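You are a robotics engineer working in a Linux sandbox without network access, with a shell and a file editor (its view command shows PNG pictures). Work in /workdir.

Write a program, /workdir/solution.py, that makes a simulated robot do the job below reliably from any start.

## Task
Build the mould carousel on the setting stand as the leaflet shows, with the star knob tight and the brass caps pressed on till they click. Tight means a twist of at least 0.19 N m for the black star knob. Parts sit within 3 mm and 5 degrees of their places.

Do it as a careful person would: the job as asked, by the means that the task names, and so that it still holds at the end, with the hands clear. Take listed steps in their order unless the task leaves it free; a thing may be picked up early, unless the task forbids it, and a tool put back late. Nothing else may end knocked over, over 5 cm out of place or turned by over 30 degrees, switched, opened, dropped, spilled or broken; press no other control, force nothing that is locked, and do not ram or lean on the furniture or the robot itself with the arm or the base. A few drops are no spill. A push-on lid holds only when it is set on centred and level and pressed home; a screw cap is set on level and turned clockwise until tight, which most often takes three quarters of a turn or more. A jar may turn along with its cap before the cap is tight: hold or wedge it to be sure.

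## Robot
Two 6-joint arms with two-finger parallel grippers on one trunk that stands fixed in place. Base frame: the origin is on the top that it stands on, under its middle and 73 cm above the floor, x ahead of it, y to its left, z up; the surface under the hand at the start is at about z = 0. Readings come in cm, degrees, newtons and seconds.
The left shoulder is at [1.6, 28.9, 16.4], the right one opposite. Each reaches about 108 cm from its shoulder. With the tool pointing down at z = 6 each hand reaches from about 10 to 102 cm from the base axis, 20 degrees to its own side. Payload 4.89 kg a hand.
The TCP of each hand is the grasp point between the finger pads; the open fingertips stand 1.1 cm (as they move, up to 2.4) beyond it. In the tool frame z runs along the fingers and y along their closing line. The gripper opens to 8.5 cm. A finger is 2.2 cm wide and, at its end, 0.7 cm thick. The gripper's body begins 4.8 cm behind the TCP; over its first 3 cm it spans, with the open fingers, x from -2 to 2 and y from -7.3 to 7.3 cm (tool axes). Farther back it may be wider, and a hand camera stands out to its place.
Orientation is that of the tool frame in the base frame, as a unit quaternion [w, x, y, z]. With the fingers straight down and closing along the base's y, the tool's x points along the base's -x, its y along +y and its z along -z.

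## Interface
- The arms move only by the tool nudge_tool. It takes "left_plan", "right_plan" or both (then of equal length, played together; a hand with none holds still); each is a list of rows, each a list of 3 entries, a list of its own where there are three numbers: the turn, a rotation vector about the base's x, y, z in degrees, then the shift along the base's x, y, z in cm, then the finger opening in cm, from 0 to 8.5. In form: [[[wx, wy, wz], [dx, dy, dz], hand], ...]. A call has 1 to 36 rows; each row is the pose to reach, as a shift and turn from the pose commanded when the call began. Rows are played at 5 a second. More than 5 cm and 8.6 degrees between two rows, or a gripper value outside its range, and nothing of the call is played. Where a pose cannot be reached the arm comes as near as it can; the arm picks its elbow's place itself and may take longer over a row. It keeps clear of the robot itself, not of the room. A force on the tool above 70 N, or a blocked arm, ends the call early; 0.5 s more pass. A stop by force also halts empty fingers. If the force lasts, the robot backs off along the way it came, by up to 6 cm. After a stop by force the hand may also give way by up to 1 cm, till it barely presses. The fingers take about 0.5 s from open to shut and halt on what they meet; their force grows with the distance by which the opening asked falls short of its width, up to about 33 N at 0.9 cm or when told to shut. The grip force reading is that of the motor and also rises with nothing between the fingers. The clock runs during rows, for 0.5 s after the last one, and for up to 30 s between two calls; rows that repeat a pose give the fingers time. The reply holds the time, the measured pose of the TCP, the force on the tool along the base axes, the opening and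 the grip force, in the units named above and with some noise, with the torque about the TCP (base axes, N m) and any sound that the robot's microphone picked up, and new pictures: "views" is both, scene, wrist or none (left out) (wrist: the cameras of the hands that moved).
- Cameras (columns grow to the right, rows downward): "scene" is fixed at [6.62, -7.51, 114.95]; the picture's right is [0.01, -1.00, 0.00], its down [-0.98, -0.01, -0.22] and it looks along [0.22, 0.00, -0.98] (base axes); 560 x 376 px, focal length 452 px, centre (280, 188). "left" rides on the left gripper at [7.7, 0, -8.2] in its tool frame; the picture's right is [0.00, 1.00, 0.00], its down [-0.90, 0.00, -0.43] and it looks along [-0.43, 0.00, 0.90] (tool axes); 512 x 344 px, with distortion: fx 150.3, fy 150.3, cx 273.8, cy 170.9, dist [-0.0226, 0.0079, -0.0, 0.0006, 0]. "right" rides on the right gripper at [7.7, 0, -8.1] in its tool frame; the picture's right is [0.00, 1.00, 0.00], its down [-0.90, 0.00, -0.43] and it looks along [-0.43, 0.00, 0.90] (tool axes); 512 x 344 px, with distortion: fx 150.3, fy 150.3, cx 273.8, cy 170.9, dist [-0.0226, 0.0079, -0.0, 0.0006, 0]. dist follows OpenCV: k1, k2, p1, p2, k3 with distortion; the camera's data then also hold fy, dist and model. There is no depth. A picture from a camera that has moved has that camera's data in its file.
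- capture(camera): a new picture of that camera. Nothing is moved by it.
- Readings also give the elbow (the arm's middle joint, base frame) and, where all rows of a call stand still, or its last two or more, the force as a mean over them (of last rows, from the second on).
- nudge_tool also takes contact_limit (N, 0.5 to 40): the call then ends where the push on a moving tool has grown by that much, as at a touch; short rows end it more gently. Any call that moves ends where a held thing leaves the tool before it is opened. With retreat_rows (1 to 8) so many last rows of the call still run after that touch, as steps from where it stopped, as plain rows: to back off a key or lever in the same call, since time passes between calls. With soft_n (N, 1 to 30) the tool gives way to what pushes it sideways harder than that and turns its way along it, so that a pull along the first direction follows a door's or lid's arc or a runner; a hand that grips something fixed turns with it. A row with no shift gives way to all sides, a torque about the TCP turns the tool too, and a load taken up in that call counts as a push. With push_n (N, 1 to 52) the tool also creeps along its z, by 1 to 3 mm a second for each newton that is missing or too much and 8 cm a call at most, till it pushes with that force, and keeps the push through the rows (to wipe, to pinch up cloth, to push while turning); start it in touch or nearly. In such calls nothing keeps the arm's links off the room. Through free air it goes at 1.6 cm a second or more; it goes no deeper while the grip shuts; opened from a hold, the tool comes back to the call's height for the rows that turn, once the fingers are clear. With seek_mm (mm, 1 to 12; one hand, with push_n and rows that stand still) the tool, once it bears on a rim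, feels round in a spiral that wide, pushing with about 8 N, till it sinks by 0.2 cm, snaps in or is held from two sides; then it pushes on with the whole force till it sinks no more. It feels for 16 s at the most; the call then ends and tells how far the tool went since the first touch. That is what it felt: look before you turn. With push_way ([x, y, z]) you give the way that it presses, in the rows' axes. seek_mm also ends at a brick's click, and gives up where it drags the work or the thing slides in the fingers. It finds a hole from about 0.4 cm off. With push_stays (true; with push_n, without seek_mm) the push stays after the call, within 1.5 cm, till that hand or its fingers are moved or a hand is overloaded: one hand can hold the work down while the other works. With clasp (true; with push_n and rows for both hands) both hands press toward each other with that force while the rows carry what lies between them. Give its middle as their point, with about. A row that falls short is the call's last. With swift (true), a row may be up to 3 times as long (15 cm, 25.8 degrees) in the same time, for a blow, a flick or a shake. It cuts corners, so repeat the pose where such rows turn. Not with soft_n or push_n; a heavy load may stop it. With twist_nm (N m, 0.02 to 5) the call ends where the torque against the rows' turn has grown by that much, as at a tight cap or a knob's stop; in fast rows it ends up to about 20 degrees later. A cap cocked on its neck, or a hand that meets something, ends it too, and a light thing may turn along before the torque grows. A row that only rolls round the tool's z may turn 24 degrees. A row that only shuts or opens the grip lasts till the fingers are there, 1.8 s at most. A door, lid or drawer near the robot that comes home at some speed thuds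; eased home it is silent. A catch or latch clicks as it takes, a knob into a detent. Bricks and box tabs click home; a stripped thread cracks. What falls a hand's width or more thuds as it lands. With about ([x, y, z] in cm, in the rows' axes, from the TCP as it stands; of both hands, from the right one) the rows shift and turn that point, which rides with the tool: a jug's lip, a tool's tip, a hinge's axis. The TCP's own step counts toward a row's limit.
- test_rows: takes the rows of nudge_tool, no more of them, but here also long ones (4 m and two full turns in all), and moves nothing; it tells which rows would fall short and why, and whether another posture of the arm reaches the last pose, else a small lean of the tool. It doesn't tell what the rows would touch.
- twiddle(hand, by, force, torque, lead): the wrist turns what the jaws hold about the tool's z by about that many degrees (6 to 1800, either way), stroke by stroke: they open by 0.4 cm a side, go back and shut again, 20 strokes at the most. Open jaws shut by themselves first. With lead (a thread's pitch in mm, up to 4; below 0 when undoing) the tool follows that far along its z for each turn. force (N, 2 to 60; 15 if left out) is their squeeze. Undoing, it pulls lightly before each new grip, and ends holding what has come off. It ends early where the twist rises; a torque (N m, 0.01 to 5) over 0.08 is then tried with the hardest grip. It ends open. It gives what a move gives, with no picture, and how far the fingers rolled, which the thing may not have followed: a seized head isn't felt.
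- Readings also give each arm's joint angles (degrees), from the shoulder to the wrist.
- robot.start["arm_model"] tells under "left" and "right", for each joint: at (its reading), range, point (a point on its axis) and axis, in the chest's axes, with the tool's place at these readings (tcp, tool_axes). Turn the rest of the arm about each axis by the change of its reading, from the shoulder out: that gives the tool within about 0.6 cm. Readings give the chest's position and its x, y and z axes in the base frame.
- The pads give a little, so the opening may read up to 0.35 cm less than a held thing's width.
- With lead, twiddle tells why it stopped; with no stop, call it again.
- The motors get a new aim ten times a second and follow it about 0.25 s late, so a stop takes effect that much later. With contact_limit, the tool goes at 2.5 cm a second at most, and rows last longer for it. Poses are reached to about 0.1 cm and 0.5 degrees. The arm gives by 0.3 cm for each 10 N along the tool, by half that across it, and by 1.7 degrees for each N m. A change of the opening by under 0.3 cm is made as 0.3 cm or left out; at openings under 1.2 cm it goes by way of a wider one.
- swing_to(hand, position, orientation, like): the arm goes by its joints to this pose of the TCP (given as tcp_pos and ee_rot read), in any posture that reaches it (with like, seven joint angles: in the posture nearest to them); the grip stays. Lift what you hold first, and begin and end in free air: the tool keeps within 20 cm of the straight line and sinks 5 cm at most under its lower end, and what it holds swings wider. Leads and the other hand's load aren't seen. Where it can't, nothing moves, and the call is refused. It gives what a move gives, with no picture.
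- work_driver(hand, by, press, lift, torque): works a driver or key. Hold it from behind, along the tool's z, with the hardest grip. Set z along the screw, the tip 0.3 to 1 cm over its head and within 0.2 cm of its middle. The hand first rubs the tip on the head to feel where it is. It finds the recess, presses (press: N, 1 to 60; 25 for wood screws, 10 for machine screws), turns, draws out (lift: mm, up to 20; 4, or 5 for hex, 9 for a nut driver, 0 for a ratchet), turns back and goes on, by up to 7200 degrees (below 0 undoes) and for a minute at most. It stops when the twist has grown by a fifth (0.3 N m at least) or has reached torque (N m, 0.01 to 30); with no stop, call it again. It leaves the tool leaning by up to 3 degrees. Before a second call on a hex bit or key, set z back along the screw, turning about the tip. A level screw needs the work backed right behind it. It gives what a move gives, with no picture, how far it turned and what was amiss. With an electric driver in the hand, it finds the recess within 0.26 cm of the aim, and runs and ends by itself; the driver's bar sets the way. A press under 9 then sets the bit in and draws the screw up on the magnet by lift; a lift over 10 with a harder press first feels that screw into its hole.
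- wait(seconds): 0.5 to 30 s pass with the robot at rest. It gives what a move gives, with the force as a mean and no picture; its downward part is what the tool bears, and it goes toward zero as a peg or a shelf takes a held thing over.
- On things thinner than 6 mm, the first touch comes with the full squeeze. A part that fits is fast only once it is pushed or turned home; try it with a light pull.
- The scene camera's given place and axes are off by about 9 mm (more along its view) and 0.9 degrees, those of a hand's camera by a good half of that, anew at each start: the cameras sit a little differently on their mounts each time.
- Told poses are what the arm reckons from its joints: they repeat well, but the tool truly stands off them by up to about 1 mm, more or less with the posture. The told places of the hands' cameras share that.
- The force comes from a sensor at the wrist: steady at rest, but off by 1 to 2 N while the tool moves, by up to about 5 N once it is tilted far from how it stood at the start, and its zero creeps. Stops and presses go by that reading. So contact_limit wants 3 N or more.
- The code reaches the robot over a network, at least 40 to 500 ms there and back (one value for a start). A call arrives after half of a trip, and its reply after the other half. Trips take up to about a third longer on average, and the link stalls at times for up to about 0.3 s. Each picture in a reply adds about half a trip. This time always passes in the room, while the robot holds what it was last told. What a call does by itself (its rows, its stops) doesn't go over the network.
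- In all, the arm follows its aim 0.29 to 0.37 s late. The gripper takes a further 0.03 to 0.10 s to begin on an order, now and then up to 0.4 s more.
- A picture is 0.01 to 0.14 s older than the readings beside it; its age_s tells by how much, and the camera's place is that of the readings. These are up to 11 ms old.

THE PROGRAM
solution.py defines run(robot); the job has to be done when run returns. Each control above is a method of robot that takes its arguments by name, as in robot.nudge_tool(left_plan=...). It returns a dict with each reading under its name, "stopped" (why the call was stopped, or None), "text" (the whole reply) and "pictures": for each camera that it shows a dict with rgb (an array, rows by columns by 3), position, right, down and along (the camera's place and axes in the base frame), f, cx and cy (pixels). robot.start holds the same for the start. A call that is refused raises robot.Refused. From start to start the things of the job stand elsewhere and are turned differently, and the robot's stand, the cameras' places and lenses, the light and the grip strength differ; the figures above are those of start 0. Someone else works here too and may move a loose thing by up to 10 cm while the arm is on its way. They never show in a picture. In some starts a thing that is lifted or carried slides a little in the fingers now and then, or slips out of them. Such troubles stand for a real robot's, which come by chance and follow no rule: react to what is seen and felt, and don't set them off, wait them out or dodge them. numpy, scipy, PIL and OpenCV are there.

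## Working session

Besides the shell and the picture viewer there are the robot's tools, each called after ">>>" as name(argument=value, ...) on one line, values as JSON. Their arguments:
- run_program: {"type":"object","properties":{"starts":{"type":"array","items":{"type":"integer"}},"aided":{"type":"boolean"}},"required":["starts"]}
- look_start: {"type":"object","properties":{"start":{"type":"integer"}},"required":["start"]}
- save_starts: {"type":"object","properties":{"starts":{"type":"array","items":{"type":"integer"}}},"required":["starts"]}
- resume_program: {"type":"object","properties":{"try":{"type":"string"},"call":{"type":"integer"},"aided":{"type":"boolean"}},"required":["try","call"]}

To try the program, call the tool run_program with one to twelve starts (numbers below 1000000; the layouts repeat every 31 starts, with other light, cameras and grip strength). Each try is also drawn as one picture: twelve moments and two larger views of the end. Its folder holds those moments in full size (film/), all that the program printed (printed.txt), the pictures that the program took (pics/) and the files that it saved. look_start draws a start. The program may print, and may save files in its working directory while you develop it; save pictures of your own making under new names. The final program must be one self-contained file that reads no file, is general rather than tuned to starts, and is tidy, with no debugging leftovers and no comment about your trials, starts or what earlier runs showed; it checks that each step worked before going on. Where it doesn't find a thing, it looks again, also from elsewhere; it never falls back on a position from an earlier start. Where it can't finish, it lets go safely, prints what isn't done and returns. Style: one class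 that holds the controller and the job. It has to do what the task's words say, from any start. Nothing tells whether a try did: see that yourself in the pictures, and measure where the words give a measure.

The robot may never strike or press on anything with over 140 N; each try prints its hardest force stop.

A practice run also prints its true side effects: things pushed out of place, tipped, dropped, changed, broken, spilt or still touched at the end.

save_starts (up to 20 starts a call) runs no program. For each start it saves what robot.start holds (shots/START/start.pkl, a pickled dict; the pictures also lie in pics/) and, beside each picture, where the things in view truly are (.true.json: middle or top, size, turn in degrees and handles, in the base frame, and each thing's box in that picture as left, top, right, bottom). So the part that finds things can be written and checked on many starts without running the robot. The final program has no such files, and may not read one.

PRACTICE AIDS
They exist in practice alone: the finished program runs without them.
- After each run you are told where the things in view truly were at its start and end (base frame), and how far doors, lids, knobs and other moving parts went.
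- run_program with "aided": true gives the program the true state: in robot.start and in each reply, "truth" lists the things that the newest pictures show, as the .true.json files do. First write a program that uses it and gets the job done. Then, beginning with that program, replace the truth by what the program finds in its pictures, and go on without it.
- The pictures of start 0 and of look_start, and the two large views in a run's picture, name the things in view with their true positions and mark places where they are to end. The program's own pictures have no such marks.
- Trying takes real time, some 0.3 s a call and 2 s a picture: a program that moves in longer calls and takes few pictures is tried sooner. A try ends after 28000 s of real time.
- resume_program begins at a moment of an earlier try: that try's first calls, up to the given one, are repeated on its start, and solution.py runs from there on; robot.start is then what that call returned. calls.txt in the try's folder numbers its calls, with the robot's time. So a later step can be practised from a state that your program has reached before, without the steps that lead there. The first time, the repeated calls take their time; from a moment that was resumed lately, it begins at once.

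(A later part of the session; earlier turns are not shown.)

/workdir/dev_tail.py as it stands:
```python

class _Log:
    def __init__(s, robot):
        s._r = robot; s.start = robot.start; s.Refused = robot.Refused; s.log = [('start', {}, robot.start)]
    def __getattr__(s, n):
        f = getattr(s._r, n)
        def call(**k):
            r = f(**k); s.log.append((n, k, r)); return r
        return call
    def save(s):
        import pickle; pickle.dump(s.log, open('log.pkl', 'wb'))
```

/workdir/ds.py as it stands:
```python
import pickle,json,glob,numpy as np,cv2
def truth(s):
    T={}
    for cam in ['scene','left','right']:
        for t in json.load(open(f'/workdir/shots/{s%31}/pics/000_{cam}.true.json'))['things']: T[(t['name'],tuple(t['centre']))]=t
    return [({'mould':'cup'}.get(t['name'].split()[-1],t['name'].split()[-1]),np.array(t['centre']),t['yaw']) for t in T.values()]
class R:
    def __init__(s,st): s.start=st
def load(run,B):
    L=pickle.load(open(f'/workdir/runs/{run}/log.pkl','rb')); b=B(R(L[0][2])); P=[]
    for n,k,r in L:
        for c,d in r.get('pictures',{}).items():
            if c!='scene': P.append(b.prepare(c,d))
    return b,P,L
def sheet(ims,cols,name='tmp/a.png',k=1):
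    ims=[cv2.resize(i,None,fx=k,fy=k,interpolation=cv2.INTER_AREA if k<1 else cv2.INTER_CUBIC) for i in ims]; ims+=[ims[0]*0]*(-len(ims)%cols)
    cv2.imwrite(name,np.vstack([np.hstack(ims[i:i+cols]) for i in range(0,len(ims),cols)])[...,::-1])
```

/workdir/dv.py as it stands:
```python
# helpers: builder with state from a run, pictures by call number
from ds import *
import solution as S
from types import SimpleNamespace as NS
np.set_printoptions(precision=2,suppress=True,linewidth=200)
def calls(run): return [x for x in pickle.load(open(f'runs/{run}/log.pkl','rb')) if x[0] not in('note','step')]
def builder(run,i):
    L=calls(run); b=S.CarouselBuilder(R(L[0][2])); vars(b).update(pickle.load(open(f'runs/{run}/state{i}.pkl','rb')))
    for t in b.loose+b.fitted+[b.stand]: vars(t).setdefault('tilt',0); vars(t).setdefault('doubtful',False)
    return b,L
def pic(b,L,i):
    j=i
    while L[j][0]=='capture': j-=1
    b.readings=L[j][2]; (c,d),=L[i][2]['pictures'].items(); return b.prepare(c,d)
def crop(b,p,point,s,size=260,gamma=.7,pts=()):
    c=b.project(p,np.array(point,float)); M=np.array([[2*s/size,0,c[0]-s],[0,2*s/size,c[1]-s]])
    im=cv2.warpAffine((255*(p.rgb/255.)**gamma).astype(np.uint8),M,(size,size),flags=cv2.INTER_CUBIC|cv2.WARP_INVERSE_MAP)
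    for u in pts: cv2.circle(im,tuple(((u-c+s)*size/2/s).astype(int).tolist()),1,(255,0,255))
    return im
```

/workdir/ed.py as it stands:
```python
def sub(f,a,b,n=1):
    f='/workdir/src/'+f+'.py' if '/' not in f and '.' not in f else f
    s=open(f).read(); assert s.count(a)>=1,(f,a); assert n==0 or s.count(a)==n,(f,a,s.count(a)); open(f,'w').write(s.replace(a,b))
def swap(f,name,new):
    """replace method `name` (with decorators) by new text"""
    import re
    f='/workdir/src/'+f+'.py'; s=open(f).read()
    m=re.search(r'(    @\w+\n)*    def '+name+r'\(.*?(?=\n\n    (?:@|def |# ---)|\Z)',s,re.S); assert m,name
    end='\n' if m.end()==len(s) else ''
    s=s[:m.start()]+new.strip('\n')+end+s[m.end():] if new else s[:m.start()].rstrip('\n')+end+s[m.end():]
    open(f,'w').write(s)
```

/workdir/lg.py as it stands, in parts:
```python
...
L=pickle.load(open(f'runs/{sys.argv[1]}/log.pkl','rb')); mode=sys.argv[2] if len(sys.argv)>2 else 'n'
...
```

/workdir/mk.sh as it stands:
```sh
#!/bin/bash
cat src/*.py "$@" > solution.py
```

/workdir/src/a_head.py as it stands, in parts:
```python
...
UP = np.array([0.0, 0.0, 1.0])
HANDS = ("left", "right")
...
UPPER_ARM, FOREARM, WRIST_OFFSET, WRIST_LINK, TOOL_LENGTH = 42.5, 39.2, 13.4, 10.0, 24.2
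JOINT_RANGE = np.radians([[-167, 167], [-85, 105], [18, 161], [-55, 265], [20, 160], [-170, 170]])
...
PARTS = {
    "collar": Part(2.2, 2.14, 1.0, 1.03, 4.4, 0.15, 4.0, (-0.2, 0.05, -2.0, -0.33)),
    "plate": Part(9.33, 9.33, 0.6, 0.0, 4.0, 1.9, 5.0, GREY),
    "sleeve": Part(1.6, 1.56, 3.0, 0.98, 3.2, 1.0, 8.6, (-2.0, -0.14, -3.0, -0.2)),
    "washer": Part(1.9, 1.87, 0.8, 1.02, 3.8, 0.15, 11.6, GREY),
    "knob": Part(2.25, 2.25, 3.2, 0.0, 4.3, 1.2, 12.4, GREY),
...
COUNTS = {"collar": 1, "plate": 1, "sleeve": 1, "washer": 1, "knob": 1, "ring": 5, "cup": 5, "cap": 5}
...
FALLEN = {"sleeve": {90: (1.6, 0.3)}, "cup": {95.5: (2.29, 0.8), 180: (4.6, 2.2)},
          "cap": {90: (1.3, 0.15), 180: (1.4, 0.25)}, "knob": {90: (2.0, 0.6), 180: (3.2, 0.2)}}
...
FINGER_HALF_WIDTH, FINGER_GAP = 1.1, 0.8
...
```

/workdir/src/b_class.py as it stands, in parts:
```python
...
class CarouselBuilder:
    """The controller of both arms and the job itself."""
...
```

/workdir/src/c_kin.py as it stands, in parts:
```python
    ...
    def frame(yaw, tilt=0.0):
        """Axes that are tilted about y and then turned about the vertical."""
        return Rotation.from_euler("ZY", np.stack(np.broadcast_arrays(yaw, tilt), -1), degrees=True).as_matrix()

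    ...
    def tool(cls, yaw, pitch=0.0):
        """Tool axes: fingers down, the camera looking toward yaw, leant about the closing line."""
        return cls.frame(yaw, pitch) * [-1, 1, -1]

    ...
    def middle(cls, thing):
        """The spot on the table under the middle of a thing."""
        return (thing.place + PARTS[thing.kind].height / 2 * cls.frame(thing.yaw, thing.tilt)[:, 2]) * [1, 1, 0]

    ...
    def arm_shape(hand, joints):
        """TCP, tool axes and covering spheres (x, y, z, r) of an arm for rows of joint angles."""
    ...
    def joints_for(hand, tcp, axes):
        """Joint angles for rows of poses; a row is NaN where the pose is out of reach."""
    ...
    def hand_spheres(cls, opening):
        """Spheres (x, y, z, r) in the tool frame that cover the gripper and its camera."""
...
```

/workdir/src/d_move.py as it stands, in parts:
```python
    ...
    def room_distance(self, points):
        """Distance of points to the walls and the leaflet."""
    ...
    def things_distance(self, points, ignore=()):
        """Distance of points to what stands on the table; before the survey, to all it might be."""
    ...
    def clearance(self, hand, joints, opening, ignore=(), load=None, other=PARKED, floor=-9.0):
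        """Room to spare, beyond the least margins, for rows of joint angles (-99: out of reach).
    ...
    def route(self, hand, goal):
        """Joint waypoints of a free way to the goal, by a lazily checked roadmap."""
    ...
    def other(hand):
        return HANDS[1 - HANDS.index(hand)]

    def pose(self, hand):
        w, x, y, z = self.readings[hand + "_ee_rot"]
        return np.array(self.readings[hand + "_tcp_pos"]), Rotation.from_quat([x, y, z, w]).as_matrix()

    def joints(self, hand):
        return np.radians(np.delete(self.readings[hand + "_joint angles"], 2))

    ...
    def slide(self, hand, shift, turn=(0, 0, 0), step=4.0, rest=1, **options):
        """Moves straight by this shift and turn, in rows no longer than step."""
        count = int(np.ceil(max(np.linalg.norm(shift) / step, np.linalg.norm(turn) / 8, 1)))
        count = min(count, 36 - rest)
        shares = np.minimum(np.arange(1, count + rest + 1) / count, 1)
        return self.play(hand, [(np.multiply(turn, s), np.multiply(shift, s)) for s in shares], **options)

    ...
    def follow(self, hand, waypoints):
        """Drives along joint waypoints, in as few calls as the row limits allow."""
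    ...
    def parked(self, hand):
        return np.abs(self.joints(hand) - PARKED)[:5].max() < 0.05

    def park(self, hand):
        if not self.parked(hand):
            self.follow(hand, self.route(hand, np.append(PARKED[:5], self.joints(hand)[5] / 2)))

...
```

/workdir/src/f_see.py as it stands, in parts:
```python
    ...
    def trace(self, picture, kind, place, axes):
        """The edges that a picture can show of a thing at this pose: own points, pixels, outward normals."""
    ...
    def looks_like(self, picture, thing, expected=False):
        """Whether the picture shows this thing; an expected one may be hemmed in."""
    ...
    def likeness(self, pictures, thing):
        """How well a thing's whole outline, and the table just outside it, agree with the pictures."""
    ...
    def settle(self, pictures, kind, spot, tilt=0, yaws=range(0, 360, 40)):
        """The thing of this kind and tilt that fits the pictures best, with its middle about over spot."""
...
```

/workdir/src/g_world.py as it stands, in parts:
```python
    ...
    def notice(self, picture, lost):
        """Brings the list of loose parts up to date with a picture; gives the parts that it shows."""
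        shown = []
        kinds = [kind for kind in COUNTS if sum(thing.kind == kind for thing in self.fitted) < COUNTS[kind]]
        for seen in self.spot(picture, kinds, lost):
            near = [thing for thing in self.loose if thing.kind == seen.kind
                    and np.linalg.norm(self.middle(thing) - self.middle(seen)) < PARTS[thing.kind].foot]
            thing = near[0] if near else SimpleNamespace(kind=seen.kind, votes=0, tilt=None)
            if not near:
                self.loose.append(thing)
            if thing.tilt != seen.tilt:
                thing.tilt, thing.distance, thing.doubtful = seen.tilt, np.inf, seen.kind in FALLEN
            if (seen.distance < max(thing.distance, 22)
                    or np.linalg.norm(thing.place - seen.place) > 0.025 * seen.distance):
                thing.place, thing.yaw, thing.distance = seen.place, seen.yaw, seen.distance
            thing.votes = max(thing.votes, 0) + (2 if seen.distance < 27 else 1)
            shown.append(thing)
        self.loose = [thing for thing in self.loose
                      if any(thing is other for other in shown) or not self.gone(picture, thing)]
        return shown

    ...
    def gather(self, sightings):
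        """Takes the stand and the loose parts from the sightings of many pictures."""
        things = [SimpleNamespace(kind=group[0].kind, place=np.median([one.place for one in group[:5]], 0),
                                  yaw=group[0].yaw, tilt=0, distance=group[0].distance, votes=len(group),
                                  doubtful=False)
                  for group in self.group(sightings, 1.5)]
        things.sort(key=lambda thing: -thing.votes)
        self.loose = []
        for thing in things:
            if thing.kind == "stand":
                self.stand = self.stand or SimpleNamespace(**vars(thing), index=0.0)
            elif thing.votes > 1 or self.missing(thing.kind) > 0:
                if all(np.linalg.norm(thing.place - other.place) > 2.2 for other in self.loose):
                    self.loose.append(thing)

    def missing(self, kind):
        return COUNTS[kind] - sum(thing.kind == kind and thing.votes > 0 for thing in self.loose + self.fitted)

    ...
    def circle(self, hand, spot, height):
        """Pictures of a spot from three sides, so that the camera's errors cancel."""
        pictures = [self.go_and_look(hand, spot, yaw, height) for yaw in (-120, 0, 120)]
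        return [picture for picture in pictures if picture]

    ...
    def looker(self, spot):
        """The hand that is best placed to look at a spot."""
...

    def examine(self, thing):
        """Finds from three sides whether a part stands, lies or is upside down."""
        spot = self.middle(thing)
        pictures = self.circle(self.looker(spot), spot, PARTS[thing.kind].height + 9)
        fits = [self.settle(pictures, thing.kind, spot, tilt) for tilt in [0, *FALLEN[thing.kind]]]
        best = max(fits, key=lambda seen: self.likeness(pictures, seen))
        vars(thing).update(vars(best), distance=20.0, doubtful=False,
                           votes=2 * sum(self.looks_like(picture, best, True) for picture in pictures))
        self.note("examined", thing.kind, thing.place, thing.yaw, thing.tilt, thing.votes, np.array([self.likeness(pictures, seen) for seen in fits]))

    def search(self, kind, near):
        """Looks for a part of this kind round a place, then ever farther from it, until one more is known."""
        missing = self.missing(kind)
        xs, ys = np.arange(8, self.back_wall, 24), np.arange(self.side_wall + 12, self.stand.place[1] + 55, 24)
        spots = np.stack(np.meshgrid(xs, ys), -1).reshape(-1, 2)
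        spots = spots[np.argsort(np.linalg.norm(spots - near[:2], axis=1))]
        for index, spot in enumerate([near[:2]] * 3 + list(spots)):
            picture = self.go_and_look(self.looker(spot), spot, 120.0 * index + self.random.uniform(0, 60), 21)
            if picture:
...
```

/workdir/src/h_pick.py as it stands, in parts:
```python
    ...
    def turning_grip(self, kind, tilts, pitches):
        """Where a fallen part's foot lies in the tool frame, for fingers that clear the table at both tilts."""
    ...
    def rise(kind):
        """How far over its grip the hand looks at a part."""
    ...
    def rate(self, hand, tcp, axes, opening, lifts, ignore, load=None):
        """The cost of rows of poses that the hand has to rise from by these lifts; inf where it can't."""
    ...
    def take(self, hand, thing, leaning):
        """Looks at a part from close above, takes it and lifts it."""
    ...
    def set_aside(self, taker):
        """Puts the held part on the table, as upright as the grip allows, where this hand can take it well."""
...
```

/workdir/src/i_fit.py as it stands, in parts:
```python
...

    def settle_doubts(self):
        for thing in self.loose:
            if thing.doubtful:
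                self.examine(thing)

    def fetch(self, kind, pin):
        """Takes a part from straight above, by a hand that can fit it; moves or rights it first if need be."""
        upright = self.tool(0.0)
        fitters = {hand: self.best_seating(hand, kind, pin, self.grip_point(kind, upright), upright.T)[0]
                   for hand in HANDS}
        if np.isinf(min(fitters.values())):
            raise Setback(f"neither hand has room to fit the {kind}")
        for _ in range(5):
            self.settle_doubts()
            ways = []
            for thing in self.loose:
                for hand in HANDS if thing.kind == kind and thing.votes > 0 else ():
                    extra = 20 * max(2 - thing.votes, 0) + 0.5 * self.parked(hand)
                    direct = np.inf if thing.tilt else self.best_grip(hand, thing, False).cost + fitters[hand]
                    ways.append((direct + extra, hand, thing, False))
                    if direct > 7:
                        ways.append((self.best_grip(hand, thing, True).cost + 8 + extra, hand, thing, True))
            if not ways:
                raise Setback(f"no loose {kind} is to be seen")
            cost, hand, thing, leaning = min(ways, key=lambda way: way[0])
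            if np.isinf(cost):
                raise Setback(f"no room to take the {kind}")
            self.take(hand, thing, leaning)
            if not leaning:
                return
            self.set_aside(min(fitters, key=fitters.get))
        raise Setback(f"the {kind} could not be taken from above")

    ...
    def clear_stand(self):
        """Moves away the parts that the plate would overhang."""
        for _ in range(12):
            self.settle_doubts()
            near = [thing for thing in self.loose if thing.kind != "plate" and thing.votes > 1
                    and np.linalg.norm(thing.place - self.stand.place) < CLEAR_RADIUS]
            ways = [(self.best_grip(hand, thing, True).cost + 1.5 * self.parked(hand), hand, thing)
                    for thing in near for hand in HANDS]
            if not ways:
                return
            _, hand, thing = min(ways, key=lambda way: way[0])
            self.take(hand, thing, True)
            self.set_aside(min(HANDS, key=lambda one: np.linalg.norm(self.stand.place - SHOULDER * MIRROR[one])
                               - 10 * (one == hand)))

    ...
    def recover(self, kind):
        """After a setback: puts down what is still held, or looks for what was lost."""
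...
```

View /workdir/tmp/a.png

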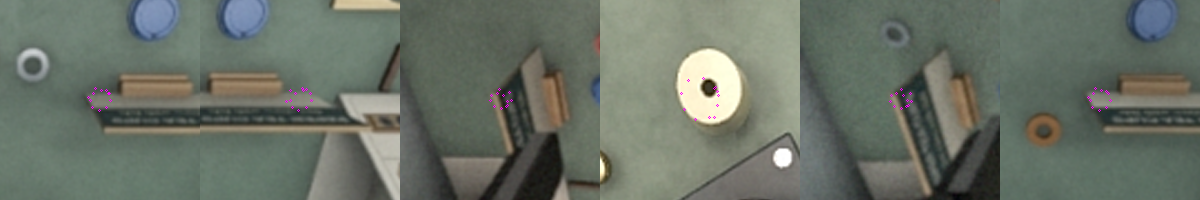

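```bash
cd /workdir && python - <<'EOF'
from ed import *
sub('g_world',"seen.tilt, np.inf, seen.kind in FALLEN","seen.tilt, np.inf, True")
swap('g_world','examine','''
    def examine(self, thing):
        """Finds from three sides whether a part is there, and whether it stands, lies or is upside down."""
        kind, spot = thing.kind, self.middle(thing)
        pictures = self.circle(self.looker(spot), spot, PARTS[kind].hold + self.rise(kind) + 5)
        fits = [self.settle(pictures, kind, spot, tilt) for tilt in [0, *FALLEN.get(kind, ())]]
        best = max(fits, key=lambda seen: self.likeness(pictures, seen))
        agreeing = sum(self.looks_like(picture, best, True) for picture in pictures)
        vars(thing).update(vars(best), distance=20.0, doubtful=False, votes=4 * (agreeing > 1))
        self.note("examined", kind, thing.place, thing.yaw, thing.tilt, agreeing, np.array([self.likeness(pictures, seen) for seen in fits]))

    def settle_doubts(self):
        """Examines the doubtful parts, as long as some of their kind are not accounted for."""
        for thing in sorted(self.loose, key=lambda one: -one.votes):
            if thing.doubtful and COUNTS[thing.kind] > sum(
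                    one.kind == thing.kind and one.votes > 0 and not one.doubtful for one in self.loose + self.fitted):
                self.examine(thing)
''')
swap('i_fit','settle_doubts','')
sub('g_world',"doubtful=False)\n                  for group","doubtful=len(group) < 3)\n                  for group")
sub('g_world',"elif thing.votes > 1 or self.missing(thing.kind) > 0:","elif self.missing(thing.kind) > 0:")
sub('i_fit',"if thing.kind == kind and thing.votes > 0 else ():","if thing.kind == kind and thing.votes > 0 and not thing.doubtful else ():")
sub('i_fit','''                    extra = 20 * max(2 - thing.votes, 0) + 0.5 * self.parked(hand)
''','''                    extra = 0.5 * self.parked(hand)
''')
sub('i_fit','''thing.kind != "plate" and thing.votes > 1
''','''thing.kind != "plate" and thing.votes > 0 and not thing.doubtful
''')
EOF
cat > dev2.py <<'EOF'

    def note(self, *a):
        self.robot.log.append(('note', a, {}))

class Tipper(CarouselBuilder):
    def best_grip(self, hand, thing, leaning, liked=None):
        goal = getattr(thing, 'goal', None)
        if goal is None: return super().best_grip(hand, thing, leaning, liked)
        kind, tilt = thing.kind, thing.tilt
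        period = 180 if tilt else {"knob": 60}.get(kind, 15)
        turns, pitches = (v.ravel() for v in np.meshgrid(np.arange(0, 360, period), [-40,-35,-30,-25,55,60,65,70]))
        axes = self.tool(thing.yaw + turns, pitches)
        backward = turns == 0 if tilt else pitches < 15
        yaws = thing.yaw + turns + np.where(backward, 0, 180)
        after = pitches + np.where(backward, goal - tilt, tilt - goal)
        offsets = self.turning_grip(kind, (tilt, goal), (pitches, after))
        tcp = thing.place - np.einsum("nij,nj->ni", axes, offsets)
        cost = self.rate(hand, tcp, axes, PARTS[kind].width + 2 * FINGER_GAP, np.linspace(0.2, self.rise(kind), 4), [thing])
        cost += np.abs(pitches + after - 30) / 24 + np.where(np.abs(after - 15) <= 55, 0, np.inf)
        if liked is not None: cost -= 1.5 * (np.abs(axes - liked).max((1, 2)) < 0.1)
        best = cost.argmin()
        return SimpleNamespace(cost=cost[best], tcp=tcp[best], axes=axes[best], yaw=yaws[best], offset=offsets[best], tilt=goal, pitch=after[best])
    def tip(self, things, goal):
        for t in things: t.goal = goal
        cost, hand, thing = min(((self.best_grip(h, t, True).cost + .5 * self.parked(h), h, t) for t in things for h in HANDS), key=lambda w: w[0])
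        self.note('TIP', thing.kind, goal, cost, hand, thing.place)
        try:
            self.take(hand, thing, True); self.note('held', self.readings[hand + '_gripper_width'], self.held.offset, self.held.pitch)
            self.set_aside(hand); self.note('put', thing.place, thing.yaw)
            self.examine(thing)
        except Setback as e:
            self.note('SETBACK', str(e)); self.recover(thing.kind)
        for t in things: del t.goal
        return thing

def run(robot):
    import pickle, traceback
    robot = _Log(robot); b = Tipper(robot)
    try:
        vars(b).update(pickle.load(open('/workdir/runs/010_start17/state0.pkl', 'rb')))
        for t in b.loose + [b.stand]: t.tilt, t.doubtful = 0, False
        up = lambda k: [t for t in b.loose if t.kind == k and t.tilt == 0]
        for kind, both in (('cup', 0), ('cup', 1), ('cap', 0), ('cap', 1), ('sleeve', 0), ('knob', 0)):
            t = b.tip(up(kind), min(FALLEN[kind]))
            if both and t.tilt: b.tip([t], 180)
        pickle.dump({k: v for k, v in vars(b).items() if k not in ('robot', 'readings')}, open('state0.pkl', 'wb'))
    except Exception: print(traceback.format_exc()[-600:])
    finally: robot.save()
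EOF
./mk.sh dev2.py dev_tail.py; python lg.py 010_start17 n | head -3
```

```text
  s 0 ('collar', None) 37
  n slip collar -0.09 [0.09 0.   2.33] 0.01
  n down [-0.03 -0.01  2.23]
```

>>> resume_program(try="010_start17", call=37)

```text
start 17: the program ran to its end; ended at 413 s after 100 calls; force stops 0; side effects: none; picture: runs/011_start17/film.png
truly, at the start (base frame, cm): bronze thrust collar middle [45.0, 31.5, 0.5], turned -154.0 degrees; carousel plate middle [28.9, 26.3, 3.5], turned 97.0 degrees; red spacer sleeve middle [44.4, 10.4, 1.5], turned 43.0 degrees; clamp washer middle [59.7, 38.4, 0.4], turned -94.0 degrees; blue seat ring middle [34.1, -28.6, 0.5], turned -107.0 degrees; nylon cup mould middle [43.3, -24.7, 2.3], turned -11.0 degrees; blue seat ring middle [23.7, -21.2, 0.5], turned 115.0 degrees; nylon cup mould middle [54.1, -26.6, 2.3], turned -177.0 degrees; blue seat ring middle [25.9, -8.5, 0.5], turned -115.0 degrees; nylon cup mould middle [19.7, -35.8, 2.3], turned 141.0 degrees; blue seat ring middle [33.1, -18.9, 0.5], turned 47.0 degrees; nylon cup mould middle [46.2, -7.5, 2.3], turned 0.0 degrees; blue seat ring middle [52.7, -33.2, 0.5], turned 93.0 degrees; nylon cup mould middle [37.9, -44.8, 2.3], turned 93.0 degrees; brass mould cap middle [64.8, -25.6, 0.7], turned 171.0 degrees; brass mould cap middle [43.0, -17.3, 0.7], turned -25.0 degrees
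truly, at the end (base frame, cm): bronze thrust collar middle [45.0, 31.5, 0.5], turned -154.0 degrees; carousel plate middle [28.9, 26.3, 3.5], turned 97.0 degrees; red spacer sleeve middle [41.1, 13.7, 1.6], turned 9.0 degrees; clamp washer middle [59.7, 38.4, 0.4], turned -94.0 degrees; blue seat ring middle [34.1, -28.6, 0.5], turned -107.0 degrees; nylon cup mould middle [43.3, -24.7, 2.3], turned -11.0 degrees; blue seat ring middle [23.7, -21.2, 0.5], turned 115.0 degrees; nylon cup mould middle [54.1, -26.6, 2.3], turned -177.0 degrees; blue seat ring middle [25.9, -8.5, 0.5], turned -115.0 degrees; nylon cup mould middle [20.5, -33.5, 2.1], turned -34.0 degrees; blue seat ring middle [33.1, -19.0, 0.5], turned 47.0 degrees; nylon cup mould middle [18.9, 1.6, 2.1], turned -64.0 degrees; blue seat ring middle [52.7, -33.2, 0.5], turned 93.0 degrees; nylon cup mould middle [37.9, -44.8, 2.3], turned 93.0 degrees; brass mould cap middle [64.8, -25.6, 0.7], turned 171.0 degrees; brass mould cap middle [43.0, -17.3, 0.7], turned -25.0 degrees
```

```bash
cd /workdir && python lg.py 011_start17 o | cut -c1-230; python - <<'EOF'
from dv import *
LL=pickle.load(open('runs/011_start17/log.pkl','rb')); b,L=builder('011_start17',0); c=0; ims=[]
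for n,k,r in LL:
    if n=='note' and k[0]=='examined':
        C=[i for i in range(c+1) if L[i][0]=='capture'][-3:]
        for i in C:
            p=pic(b,L,i); ax=b.frame(k[3],k[4])
            ims.append(crop(b,p,k[2]+ax[:,2]*S.PARTS[k[1]].height/2,S.PARTS[k[1]].foot*13,160,.8,pts=b.trace(p,k[1],k[2],ax).pixels[::3] if i==C[0] else ()))
    elif n not in('note','step','start'): c+=1
sheet(ims,6)
EOF
```

```text
  n TIP cup 95.5 0.21 right [46.23 -7.57  0.  ]
3 139s r nudg 7 {'contact_limit': 5} [45.29 -8.1   4.65] [ 1.4 -0.7 -1. ] [0.11 0.1  0.08] 5.71 
  n held 4.03 [ 1.74 -0.    4.5 ] 60.5
8 155s r nudg 8 {'contact_limit': 4} [20.61  3.37  3.  ] [-2.4  0.3  0.7] [-0.07 -0.05  0.21] 4.03  8 : the force on the tool changed 
  n put [16.97  0.29  2.29] 40.21
  n examined cup [17.14  0.    2.29] 41.04 95.5 3 [1.13 2.25 1.15]
  n TIP cup 95.5 0.23 right [ 19.66 -35.93   0.  ]
20 189s r nudg 7 {'contact_limit': 5} [ 20.94 -35.54   4.12] [-1.4 -0.6 -1. ] [ 0.05  0.05 -0.03] 5.75 
  n held 4.12 [-3.14 -0.    3.04] -30.5
26 204s r nudg 8 {'contact_limit': 4} [ 22.11 -32.1    3.18] [-1.5  0.1  1. ] [-0.04 -0.14  0.09] 4.12  8 : the force on the tool changed 
  n put [ 19.99 -35.79   2.29] 59.94
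  n examined cup [ 19.31 -35.34   2.29] 58.4 95.5 3 [1.29 2.2  1.28]
  n TIP cup 180 inf left [ 19.31 -35.34   2.29]
  n SETBACK no room to take the cup
  n TIP cap 90 0.02 left [ 48.14 -45.75   0.  ]
42 250s l nudg 6 {'contact_limit': 5} [ 47.66 -44.65   2.85] [-1.3 -1.   0.8] [ 0.21 -0.1   0.17] 4.24 
  n held 2.56 [ 0.58 -0.    2.99] 60
48 265s l nudg 6 {'contact_limit': 4} [ 41.41 -35.01   3.14] [-2.4 -1.7  0.9] [0.31 0.06 0.38] 2.52 the left forearm leant on something, up to 63 N hardest press of base, trunk or arm so far: 63 N
  n put [ 44.11 -36.01   1.3 ] 159.91
  n examined cap [ 44.07 -36.14   1.3 ] 157.15 90 3 [1.31 1.84 1.32]
  n TIP cap 90 0.08 right [13.41 -9.81  0.  ]
60 306s r nudg 6 {'contact_limit': 5} [14.79 -9.83  2.36] [-1.4 -0.3 -1. ] [ 0.05  0.04 -0.01] 4.24 hardest press of base, trunk or arm so far: 76 N
  n held 2.6 [-1.35  0.    2.44] -30
66 320s r nudg 6 {'contact_limit': 4} [ 15.83 -10.26   2.66] [ 1.4 -1.1  0. ] [ 0.21  0.14 -0.02] 2.6 hardest press of base, trunk or arm so far: 76 N  6 : the force on the tool changed 
  n put [14.   -8.74  1.3 ] -39.79
  n examined cap [13.95 -8.9   1.3 ] -37.64 90 3 [1.29 1.8  1.41]
  n TIP cap 180 inf left [13.95 -8.9   1.3 ]
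  n SETBACK no room to take the cap
  n TIP sleeve 90 0.04 left [44.42 10.28  0.  ]
84 373s l nudg 7 {'contact_limit': 5} [43.54 10.92  3.62] [-0.9 -1.2  1.4] [0.24 0.01 0.15] 4.83 hardest press of base, trunk or arm so far: 76 N
  n held 3.13 [0.92 0.   3.67] 60
89 385s l nudg 7 {'contact_limit': 4} [41.69 11.58  3.42] [-0.7  1.1  1.6] [-0.27 -0.08 -0.13] 3.13 hardest press of base, trunk or arm so far: 76 N  6 : the force on the tool changed 
  n put [41.06 15.16  1.6 ] -80.06
  n examined sleeve [40.92 15.27  1.6 ] -80.91 90 3 [1.28 1.78]
  n TIP knob 90 0.97 left [45.86  1.31  0.  ]
  n SETBACK the knob is not where it was seen
```

View /workdir/tmp/a.png

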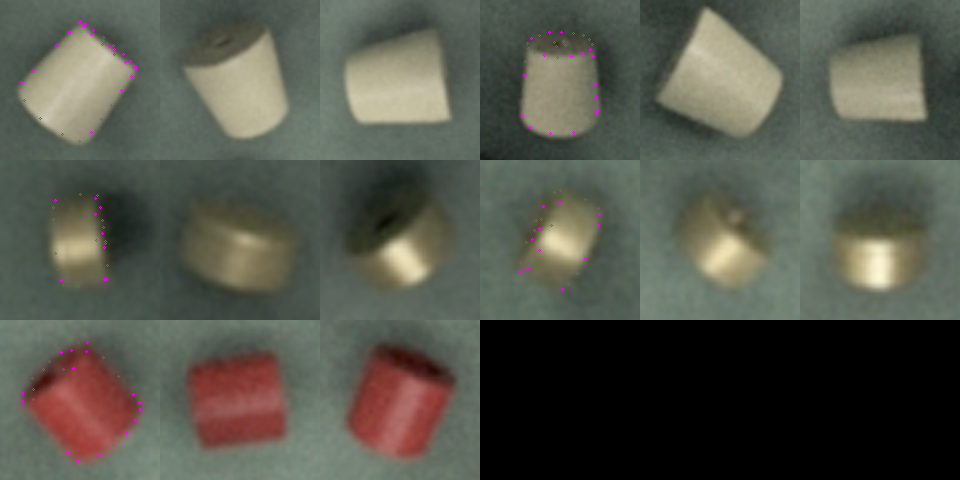

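```bash
cd /workdir && python - <<'EOF'
from dv import *
import re
b,L=builder('011_start17',0)
print(b.stand.place,b.leaflet,b.back_wall,b.side_wall)
for i,(n,k,r) in enumerate(L):
    if n=='nudge_tool' and 'leant' in r['text']:
        print(i,[l for l in r['text'].split('\n') if 'leant' in l or 'hardest' in l],r['left_joint angles'],r['left_elbow'],r['left_tcp_pos'])
        b.readings=r; tcp,ax,arm=b.arm_shape('left',b.joints('left')); A=arm[0]
        print(np.column_stack([A,b.things_distance(A[:,:3])-A[:,3],b.room_distance(A[:,:3])-A[:,3]])[19:40:2].round(1))
        _,_,o=b.arm_shape('right',b.joints('right')); o=np.vstack([o[0],S.MAST]); print((np.linalg.norm(A[:,None,:3]-o[:,:3],axis=2)-A[:,3:]-o[:,3]).min())
EOF
grep -rl "leant" runs/*/calls.txt | head
```

```text
[35.69 -1.02  0.  ] namespace(place=array([51.66,  1.54,  0.  ]), yaw=np.float64(3.5263171875000014)) 74.25 -53.75
48 ['the left forearm leant on something, up to 63 N', 'hardest press of base, trunk or arm so far: 63 N'] [66.5, 61.8, 0.0, 76.0, 188.1, 128.8, -151.9] [20.29, 7.39, 36.5] [41.41, -35.01, 3.14]
[[ 13.    4.2  36.5   5.8   5.5  46.1]
 [ 20.3   7.4  36.5   4.3   7.   41. ]
 [ 22.4   2.5  30.7   4.3   7.   36.6]
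 [ 24.5  -2.3  24.9   4.3   7.   32.1]
 [ 26.6  -7.1  19.1   4.3   7.   27.7]
 [ 28.7 -11.9  13.3   4.3   7.   23.2]
 [ 30.8 -16.8   7.4   4.3   2.3  18.7]
 [ 28.3 -17.8   7.4   4.4   2.6  20.8]
 [ 19.8 -21.6   7.4   4.4   2.3  27.8]
 [ 19.9 -23.6   9.8   4.4   4.1  25.8]
 [ 21.9 -28.3  15.9   4.4   6.9  21.1]]
3.63461465389108
49 ['the left forearm leant on something, up to 76 N', 'hardest press of base, trunk or arm so far: 76 N'] [66.5, 61.9, 0.0, 75.9, 188.6, 128.8, -152.0] [20.31, 7.38, 36.41] [41.43, -35.08, 3.33]
[[ 13.    4.1  36.4   5.8   5.5  46. ]
 [ 20.3   7.3  36.4   4.3   7.   41. ]
 [ 22.4   2.5  30.6   4.3   7.   36.5]
 [ 24.5  -2.3  24.8   4.3   7.   32.1]
 [ 26.6  -7.1  19.    4.3   7.   27.6]
 [ 28.7 -12.   13.2   4.3   7.   23.2]
 [ 30.8 -16.8   7.4   4.3   2.2  18.7]
 [ 28.4 -17.9   7.4   4.4   2.5  20.8]
 [ 19.8 -21.6   7.4   4.4   2.2  27.8]
 [ 19.9 -23.6   9.7   4.4   4.1  25.7]
 [ 21.9 -28.2  15.9   4.4   6.9  21.1]]
3.616362589889392
50 ['the left forearm leant on something, up to 68 N', 'hardest press of base, trunk or arm so far: 76 N'] [66.5, 57.8, 0.0, 77.4, 185.1, 128.8, -152.0] [19.69, 8.79, 39.11] [41.31, -34.73, 6.74]
[[ 12.4   5.6  39.    5.8   5.5  47.8]
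 [ 19.7   8.7  39.    4.3   7.   42.8]
 [ 21.9   3.7  33.5   4.3   7.   38.4]
 [ 24.1  -1.4  27.9   4.3   7.   33.9]
 [ 26.3  -6.5  22.4   4.3   7.   29.5]
 [ 28.5 -11.5  16.8   4.3   7.   25.1]
 [ 30.7 -16.6  11.2   4.3   6.1  20.7]
 [ 28.3 -17.7  11.2   4.4   6.2  22.8]
 [ 19.7 -21.4  11.2   4.4   6.   28. ]
 [ 19.8 -23.4  13.5   4.4   6.9  25.9]
 [ 21.9 -28.2  19.6   4.4   6.9  21.2]]
3.9337350654380403
```

```bash
cd /workdir && cat > t_lean.py <<'EOF'
from dv import *
import sys
G={'base':(0,4),'shoulder':(4,7),'upper':(7,18),'elbow':(18,21),'fore':(21,31),'foreend':(31,32),'w1':(32,36),'w2':(36,40),'w3':(40,45)}
for run in sorted(glob.glob('runs/0*')):
    run=run[5:]
    try: L=calls(run)
    except Exception: continue
    lean=[(i,[l for l in r['text'].split('\n') if 'leant' in l]) for i,(n,k,r) in enumerate(L) if 'leant' in r.get('text','')]
    if lean: print(run,lean[:4])
    if not glob.glob(f'runs/{run}/state0.pkl'): continue
    b,_=builder(run,0); out={}
    for h in S.HANDS:
        J=np.array([np.radians(np.delete(r[h+'_joint angles'],2)) for n,k,r in L if h+'_joint angles' in r])
        A=b.arm_shape(h,J)[2]; d=np.minimum(b.back_wall-A[...,0],A[...,1]-b.side_wall)-A[...,3]
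        for g,(lo,hi) in G.items(): out[g]=min(out.get(g,99),d[:,lo:hi].min())
    print(run,{g:round(float(v),1) for g,v in out.items()})
EOF
python t_lean.py
```

```text
003_start0 [(1, ['the right forearm leant on something, up to 68 N'])]
006_start0 {'base': 4.2, 'shoulder': 8.4, 'upper': 12.0, 'elbow': 3.9, 'fore': 3.7, 'foreend': 4.0, 'w1': 1.9, 'w2': 10.6, 'w3': 11.6}
007_start0 {'base': 4.2, 'shoulder': 8.4, 'upper': 10.4, 'elbow': 3.2, 'fore': 3.4, 'foreend': 4.1, 'w1': 2.0, 'w2': 7.3, 'w3': 5.7}
010_start0 {'base': 4.2, 'shoulder': 8.3, 'upper': 10.4, 'elbow': 3.2, 'fore': 3.5, 'foreend': 3.9, 'w1': 1.9, 'w2': 7.2, 'w3': 5.6}
010_start13 {'base': 19.4, 'shoulder': 18.2, 'upper': 16.9, 'elbow': 9.4, 'fore': 5.9, 'foreend': 3.0, 'w1': 1.5, 'w2': 3.1, 'w3': 3.8}
010_start17 {'base': 4.2, 'shoulder': 8.9, 'upper': 13.0, 'elbow': 2.7, 'fore': 2.3, 'foreend': 3.7, 'w1': 1.6, 'w2': 4.1, 'w3': 5.1}
010_start20 {'base': 44.1, 'shoulder': 42.4, 'upper': 36.8, 'elbow': 31.8, 'fore': 13.2, 'foreend': 11.0, 'w1': 9.5, 'w2': 6.3, 'w3': 7.2}
011_start17 [(48, ['the left forearm leant on something, up to 63 N']), (49, ['the left forearm leant on something, up to 76 N']), (50, ['the left forearm leant on something, up to 68 N'])]
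011_start17 {'base': 4.2, 'shoulder': 9.4, 'upper': 14.0, 'elbow': 3.7, 'fore': 3.4, 'foreend': 5.3, 'w1': 3.2, 'w2': 14.1, 'w3': 10.1}
```

```bash
cd /workdir && python - <<'EOF'
from dv import *
b,_=builder('010_start0',0); L=calls('003_start0')
for i in (1,2):
    r=L[i][2]
    if 'right_joint angles' not in r: continue
    print(L[i][0],r['right_joint angles'],r['right_tcp_pos'],r['right_elbow'],[l for l in r['text'].split('\n') if 'leant' in l or 'stopped' in l])
    A=b.arm_shape('right',np.radians(np.delete(r['right_joint angles'],2)))[2][0]; print(b.side_wall,(A[:,1]-A[:,3]-b.side_wall)[17:41].round(1))
b,L=builder('011_start17',0)
for i in (47,48,49,50,51):
    n,k,r=L[i]
    if n!='nudge_tool': continue
    print(i,np.array(k['left_plan'][-1][1]) if 'left_plan' in k else '',r['left_tcp_pos'],r['left_joint angles'],r['right_joint angles'],r['left_ft_force'],r['stopped'])
print([(t.kind,t.place[:2].round(1).tolist()) for t in b.loose if np.linalg.norm(t.place[:2]-[28,-17])<14])
EOF
```

```text
nudge_tool [-16.6, -20.3, 0.0, 101.3, 80.9, 89.6, -8.4] [42.39, -38.69, 38.25] [-7.9, -37.09, 56.3] ['the right forearm leant on something, up to 68 N', 'stopped in row 5 (right hand): the arm was blocked (forearm on something outside); the commanded pose is now the measured one']
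-53.75 [23.9 12.7 18.5 24.2 12.3 11.2 10.1  9.   7.9  6.8  5.7  4.6  3.5  2.4  1.3 -0.7  3.7  8.2 12.7 13.6 12.5 11.3 10.2 10.5]
nudge_tool [-16.7, -20.3, 0.0, 101.3, 80.9, 89.5, -8.5] [42.38, -38.7, 38.25] [-7.99, -37.11, 56.29] []
-53.75 [23.9 12.8 18.5 24.3 12.4 11.2 10.1  9.   7.9  6.8  5.7  4.6  3.5  2.3  1.2 -0.8  3.7  8.2 12.6 13.6 12.4 11.3 10.1 10.4]
47 [-0.03 -0.05  0.  ] [41.26, -34.76, 6.91] [66.5, 57.5, 0.0, 77.4, 184.5, 128.8, -151.9] [0.5, -22.0, 0.0, 42.1, 20.2, 90.2, 70.8] [-2.1, -1.6, 1.1] None
48 [-0.   -0.   -4.89] [41.41, -35.01, 3.14] [66.5, 61.8, 0.0, 76.0, 188.1, 128.8, -151.9] [0.5, -22.0, 0.0, 42.1, 20.2, 90.2, 70.8] [-2.4, -1.7, 0.9] None
49 [0. 0. 0.] [41.43, -35.08, 3.33] [66.5, 61.9, 0.0, 75.9, 188.6, 128.8, -152.0] [0.5, -22.0, 0.0, 42.1, 20.2, 90.2, 70.7] [-2.3, -1.3, 1.5] None
50 [0.   0.   4.65] [41.31, -34.73, 6.74] [66.5, 57.8, 0.0, 77.4, 185.1, 128.8, -152.0] [0.5, -22.0, 0.0, 42.1, 20.2, 90.2, 70.8] [-2.4, -1.2, 1.3] None
51 [-27.82  63.33  61.7 ] [13.51, 28.51, 68.38] [1.0, -22.0, 0.0, 42.3, 20.4, 90.1, -75.1] [0.5, -22.0, 0.0, 42.1, 20.2, 90.2, 70.8] [0.1, 0.0, 0.3] None
[('ring', [33.1, -19.0]), ('ring', [23.7, -21.3]), ('ring', [25.9, -8.6]), ('ring', [34.1, -28.7])]
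```

```bash
cd /workdir && cat > dev3.py <<'EOF'

    def note(self, *a):
        self.robot.log.append(('note', a, {}))

def probes(b):
    out = []
    rng = np.random.default_rng(1)
    for droop, reach in ((-90, 45), (-65, 45), (-45, 45), (-20, 45), (-20, 72), (0, 35)):
        best = None
        for hand in HANDS:
            for pan in np.arange(-60, 70, 5.):
                for rr in (reach - 4, reach, reach + 4):
                    high = 9.5 - 16.4
                    bend = np.arccos((rr ** 2 + high ** 2 - UPPER_ARM ** 2 - FOREARM ** 2) / (2 * UPPER_ARM * FOREARM))
                    lift = np.arctan2(rr, high) - np.arctan2(FOREARM * np.sin(bend), UPPER_ARM + FOREARM * np.cos(bend))
                    for yaw in (21, 159):
                        for roll in (-160, 160):
                            q = np.array([np.radians(pan), lift, bend, lift + bend - np.radians(droop), np.radians(yaw), np.radians(roll)])
                            if not ((q > JOINT_RANGE[:, 0]) & (q < JOINT_RANGE[:, 1])).all(): continue
                            tcp, ax, A = b.arm_shape(hand, q); A = A[0]
                            low = A[31:38, :3] * [1, 1, 0]
                            c = min(b.things_distance(low).min() - 5, b.clearance(hand, q, 8.5, floor=3)[0] + 1)
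                            if best is None or c > best[0]: best = (c, hand, q, -UP, f'table droop {droop} reach {rr}')
        if best: out.append(best)
    for pan in (-22, -35, -45):
        rr = (-42 - b.side_wall - 8.5) / np.sin(np.radians(-pan)); high = 25
        bend = np.arccos((rr ** 2 + high ** 2 - UPPER_ARM ** 2 - FOREARM ** 2) / (2 * UPPER_ARM * FOREARM))
        lift = np.arctan2(rr, high) - np.arctan2(FOREARM * np.sin(bend), UPPER_ARM + FOREARM * np.cos(bend))
        q = np.array([np.radians(pan), lift, bend, lift + bend, np.radians(60), np.radians(-90)])
        out.append((b.clearance('right', q, 8.5)[0], 'right', q, np.array([0, -1., 0]), f'wall pan {pan}'))
    for pitch in (90, 45):
        ax = b.tool(-90., pitch - 0.); head = np.array([45, b.side_wall + 9, 45.])
        q = b.joints_for('left', head + TOOL_LENGTH * ax[:, 2], ax)[0]; h = 'left'
        if not np.isfinite(q).all(): q = b.joints_for('right', head + TOOL_LENGTH * ax[:, 2], ax)[0]; h = 'right'
        if np.isfinite(q).all(): out.append((b.clearance(h, q, 8.5)[0], h, q, np.array([0, -1., 0]), f'wall head {pitch}'))
    ax = b.tool(90., 70.); q = b.joints_for('right', np.array([45, b.side_wall + 5, 40.]), ax)[0]
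    out.append((b.clearance('right', q, 8.5)[0], 'right', q, np.array([0, -1., 0]), 'wall finger'))
    return out

def run(robot):
    import pickle, traceback
    robot = _Log(robot); b = CarouselBuilder(robot)
    try:
        vars(b).update(pickle.load(open('/workdir/runs/010_start13/state0.pkl', 'rb')))
        for t in b.loose + [b.stand]: t.tilt, t.doubtful = 0, False
        for c, hand, q, way, name in probes(b):
            if c < 0.5: continue
            try:
                b.opening[hand] = 8.5
                b.park(b.other(hand)); b.follow(hand, b.route(hand, q)); gone = 0
                if 'finger' in name: b.slide(hand, 8 * way, step=.3, contact_limit=4); gone = 3
                else:
                  for _ in range(16):
                    p0 = b.pose(hand)[0]; r = b.slide(hand, 0.5 * way, rest=2); gone += .5
                    if (b.pose(hand)[0] - p0) @ way < .3 or 'leant' in r['text'] or r['stopped']: break
                b.note('probe', name, hand, b.joints(hand), gone, b.readings['text'][-150:] if 'leant' in b.readings['text'] else b.readings['stopped'])
                b.slide(hand, -gone * way)
            except Setback as e: b.note('SETBACK', name, str(e))
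    except Exception: print(traceback.format_exc()[-600:])
    finally: robot.save()
EOF
./mk.sh dev3.py dev_tail.py; python lg.py 010_start13 n | head -1; python - <<'EOF'
from dv import *
b,L=builder('010_start13',0)
for c,h,q,w,n in S.probes(b): print(round(c,1),h,np.degrees(q).round(),n)
EOF
```

```text
  s 0 ('collar', None) 38
-0.3 right [  10.   44.  119.  253.   21. -160.] table droop -90 reach 41
-1.0 right [ -20.   44.  119.  228.  159. -160.] table droop -65 reach 41
-1.4 right [  30.   48.  106.  199.   21. -160.] table droop -45 reach 49
-1.9 right [ 30.  48. 106. 174.  21. 160.] table droop -20 reach 49
-1.9 left [ -60.   75.   42.  137.  159. -160.] table droop -20 reach 76
-6.7 left [ -50.   42.  128.  170.   21. -160.] table droop 0 reach 35
-8.8 right [-22.  18.  95. 113.  60. -90.] wall pan -22
2.1 right [-35.  -4. 120. 116.  60. -90.] wall pan -35
2.3 right [-45. -13. 128. 115.  60. -90.] wall pan -45
-7.1 right [-43.   2.  93.   6.  43.   0.] wall head 90
-1.4 right [-43.  -8. 109.  67.  59.  37.] wall head 45
-0.2 right [ -19.   -8.  124.  157.  153. -135.] wall finger
```

```bash
cd /workdir && python - <<'EOF'
s=open('dev3.py').read()
a=s.index('def probes'); e=s.index('def run(')
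s=s[:a]+'''def probes(b):
    rng = np.random.default_rng(1); out = []
    Q = rng.uniform(JOINT_RANGE[:, 0], JOINT_RANGE[:, 1], (120000, 6)); Q[:, 0] = rng.uniform(-1.6, 1.2, len(Q)); Q[:, 1] = rng.uniform(-.6, 1.4, len(Q))
    tcp, ax, A = b.arm_shape('right', Q)
    G = tcp[:, None] + np.einsum('nij,kj->nki', ax, b.hand_spheres(8.5)[::3, :3]); G = np.dstack([G, np.full(G.shape[:2], 3.)])
    A = np.hstack([A, G])
    def unit(v): return v / np.linalg.norm(v, axis=-1, keepdims=True)
    for way, off, name, idx, nxt, own, angles in ((-UP, 0, 'knee', 36, 37, (34, 35, 36), (0, 25, 45, 70)), (-UP, 0, 'wristend', 32, 33, (31, 32, 33), (90,)),
            (np.array([0, -1., 0]), b.side_wall, 'wristend', 32, 33, (31, 32), (15, 35, 55, 75)), (np.array([0, -1., 0]), b.side_wall, 'headend', 40, 41, (39, 40), (25, 45, 70)),
            (np.array([0, -1., 0]), b.side_wall, 'elbow', 18, 19, (18, 21, 22), (25, 50, 80))):
        d = -A[..., :3] @ way - off - A[..., 3]; d[:, :4] = 99
        rest = np.delete(d, own, 1).min(1); mine = d[:, idx]
        ang = np.degrees(np.arccos(unit(A[:, idx, :3] - A[:, nxt, :3]) @ way))
        for a in angles:
            ok = np.flatnonzero((mine > 3) & (mine < 9) & (np.abs(ang - a) < 5) & (rest > mine - (1 if a == 90 else 0)) & (d[:, own].min(1) > mine - .3))
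            if not len(ok): continue
            c = np.minimum(b.clearance('right', Q[ok], 8.5, floor=8), 1.5) + .5 * np.minimum(rest[ok] - mine[ok], 2)
            c[~np.isfinite(b.joints_for('right', tcp[ok] + (mine[ok, None] + 2) * way, ax[ok])).all(1)] = -9
            if way[2]: c = np.minimum(c, b.things_distance(A[ok][:, own, :3] * [1, 1, 0]).min(1) - 3)
            i = ok[c.argmax()]
            out.append((c.max(), 'right', Q[i], way, f'{name} {ang[i]:.0f} {idx} {mine[i]:.2f}'))
    ax = b.tool(90., 50.); q = b.joints_for('right', np.array([45, b.side_wall + 5, 40.]), ax)[0]
    out.append((1, 'right', q, np.array([0, -1., 0]), 'finger'))
    return out

'''+s[e:]
s=s.replace("for _ in range(16):","b.slide(hand, (float(name.split()[-1]) - 3) * way); gone = float(name.split()[-1]) - 3\n                  for _ in range(12):")
open('dev3.py','w').write(s)
EOF
./mk.sh dev3.py dev_tail.py; python - <<'EOF'
from dv import *
b,L=builder('010_start13',0)
for c,h,q,w,n in S.probes(b): print(round(c,1),h,np.degrees(q).round(),n,w[2],b.clearance(h,q,8.5).round(1))
EOF
```

```text
0.6 right [ -6.  40. 120. 254. 142. 144.] knee 4 36 6.70 -1.0 [0.1]
-0.6 right [-19.  43. 147. 253.  21.  27.] knee 26 36 3.76 -1.0 [-1.1]
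-2.6 right [ 67.  72.  41. 244. 132. -49.] knee 40 36 8.36 -1.0 [-0.4]
-9.0 right [ 24.  41. 118. -38. 107. 121.] knee 74 36 7.56 -1.0 [-3.7]
1.1 right [ -4.  37. 138. 235.  23.  96.] wristend 90 32 7.03 -1.0 [1.5]
2.5 right [-19.   9.  61.   2.  51.  47.] wristend 19 32 7.16 0.0 [6.3]
2.5 right [-33. -21. 107. -38.  29. -67.] wristend 33 32 8.57 0.0 [6.8]
2.5 right [-51.  -7.  48. 199.  85. 132.] wristend 51 32 5.56 0.0 [4.7]
2.3 right [-71. -32. 134.  21.  34. 161.] wristend 71 32 7.34 0.0 [6.4]
2.5 right [ -90.  -28.   88.  -19.   64. -109.] headend 28 40 4.80 0.0 [3.9]
2.5 right [ -69.  -28.  105.   27.   37. -158.] headend 44 40 3.12 0.0 [2.2]
2.2 right [-88. -34. 150.  50.  25. 150.] headend 65 40 6.44 0.0 [2.9]
-0.3 right [-29.  48. 142. -19.  38. -58.] elbow 29 18 8.48 0.0 [-0.5]
2.5 right [ 50. -28.  95.  37.  52. 105.] elbow 50 18 7.43 0.0 [1.6]
-6.6 right [-79.  23. 160.  12.  42. -52.] elbow 79 18 5.18 0.0 [-7.2]
1 right [ -25.  -15.  114.  126.  134. -126.] finger 0.0 [2.7]
```

```bash
cd /workdir && sed -i 's/if c < 0.5: continue/if c < -0.7: continue/' dev3.py && ./mk.sh dev3.py dev_tail.py
```

```text
(no output)
```

>>> resume_program(try="010_start13", call=38)

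```text
start 13: the program ran to its end; ended at 386 s after 115 calls; force stops 0; side effects: none; picture: runs/012_start13/film.png
truly, at the start (base frame, cm): bronze thrust collar middle [48.1, 14.0, 0.5], turned 27.0 degrees; carousel plate middle [21.5, 10.3, 3.5], turned -85.0 degrees; red spacer sleeve middle [38.8, 24.3, 1.5], turned -124.0 degrees; clamp washer middle [38.5, -26.0, 0.4], turned 83.0 degrees; nylon cup mould middle [33.8, -5.3, 2.3], turned 104.0 degrees; nylon cup mould middle [28.3, -61.3, 2.3], turned -91.0 degrees; blue seat ring middle [24.0, -30.2, 0.5], turned 68.0 degrees; nylon cup mould middle [26.1, -46.0, 2.3], turned -9.0 degrees; nylon cup mould middle [31.9, -25.3, 2.3], turned -13.0 degrees; blue seat ring middle [35.9, -55.1, 0.5], turned -38.0 degrees; nylon cup mould middle [52.2, -56.7, 2.3], turned 94.0 degrees; brass mould cap middle [23.5, -4.4, 0.7], turned 164.0 degrees; brass mould cap middle [37.5, 1.0, 0.7], turned 56.0 degrees; brass mould cap middle [20.5, -20.6, 0.7], turned 140.0 degrees; brass mould cap middle [43.3, -43.7, 0.7], turned 12.0 degrees; brass mould cap middle [37.7, -32.6, 0.7], turned 41.0 degrees
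truly, at the end (base frame, cm): bronze thrust collar middle [48.1, 14.0, 0.5], turned 27.0 degrees; carousel plate middle [21.5, 10.3, 3.5], turned -85.0 degrees; red spacer sleeve middle [38.8, 24.3, 1.5], turned -124.0 degrees; clamp washer middle [38.5, -26.0, 0.4], turned 83.0 degrees; nylon cup mould middle [33.8, -5.3, 2.3], turned 104.0 degrees; blue seat ring middle [3.2, -58.1, 0.5], turned -56.0 degrees; nylon cup mould middle [28.3, -61.5, 2.3], turned -91.0 degrees; blue seat ring middle [24.0, -30.2, 0.5], turned 68.0 degrees; nylon cup mould middle [25.9, -46.1, 2.3], turned -9.0 degrees; nylon cup mould middle [31.8, -25.2, 2.3], turned -14.0 degrees; blue seat ring middle [35.9, -55.1, 0.5], turned -38.0 degrees; nylon cup mould middle [52.2, -56.7, 2.3], turned 94.0 degrees; brass mould cap middle [23.5, -4.4, 0.7], turned 164.0 degrees; brass mould cap middle [37.5, 1.0, 0.7], turned 56.0 degrees; brass mould cap middle [20.5, -20.6, 0.7], turned 140.0 degrees; brass mould cap middle [43.3, -43.7, 0.7], turned 12.0 degrees
```

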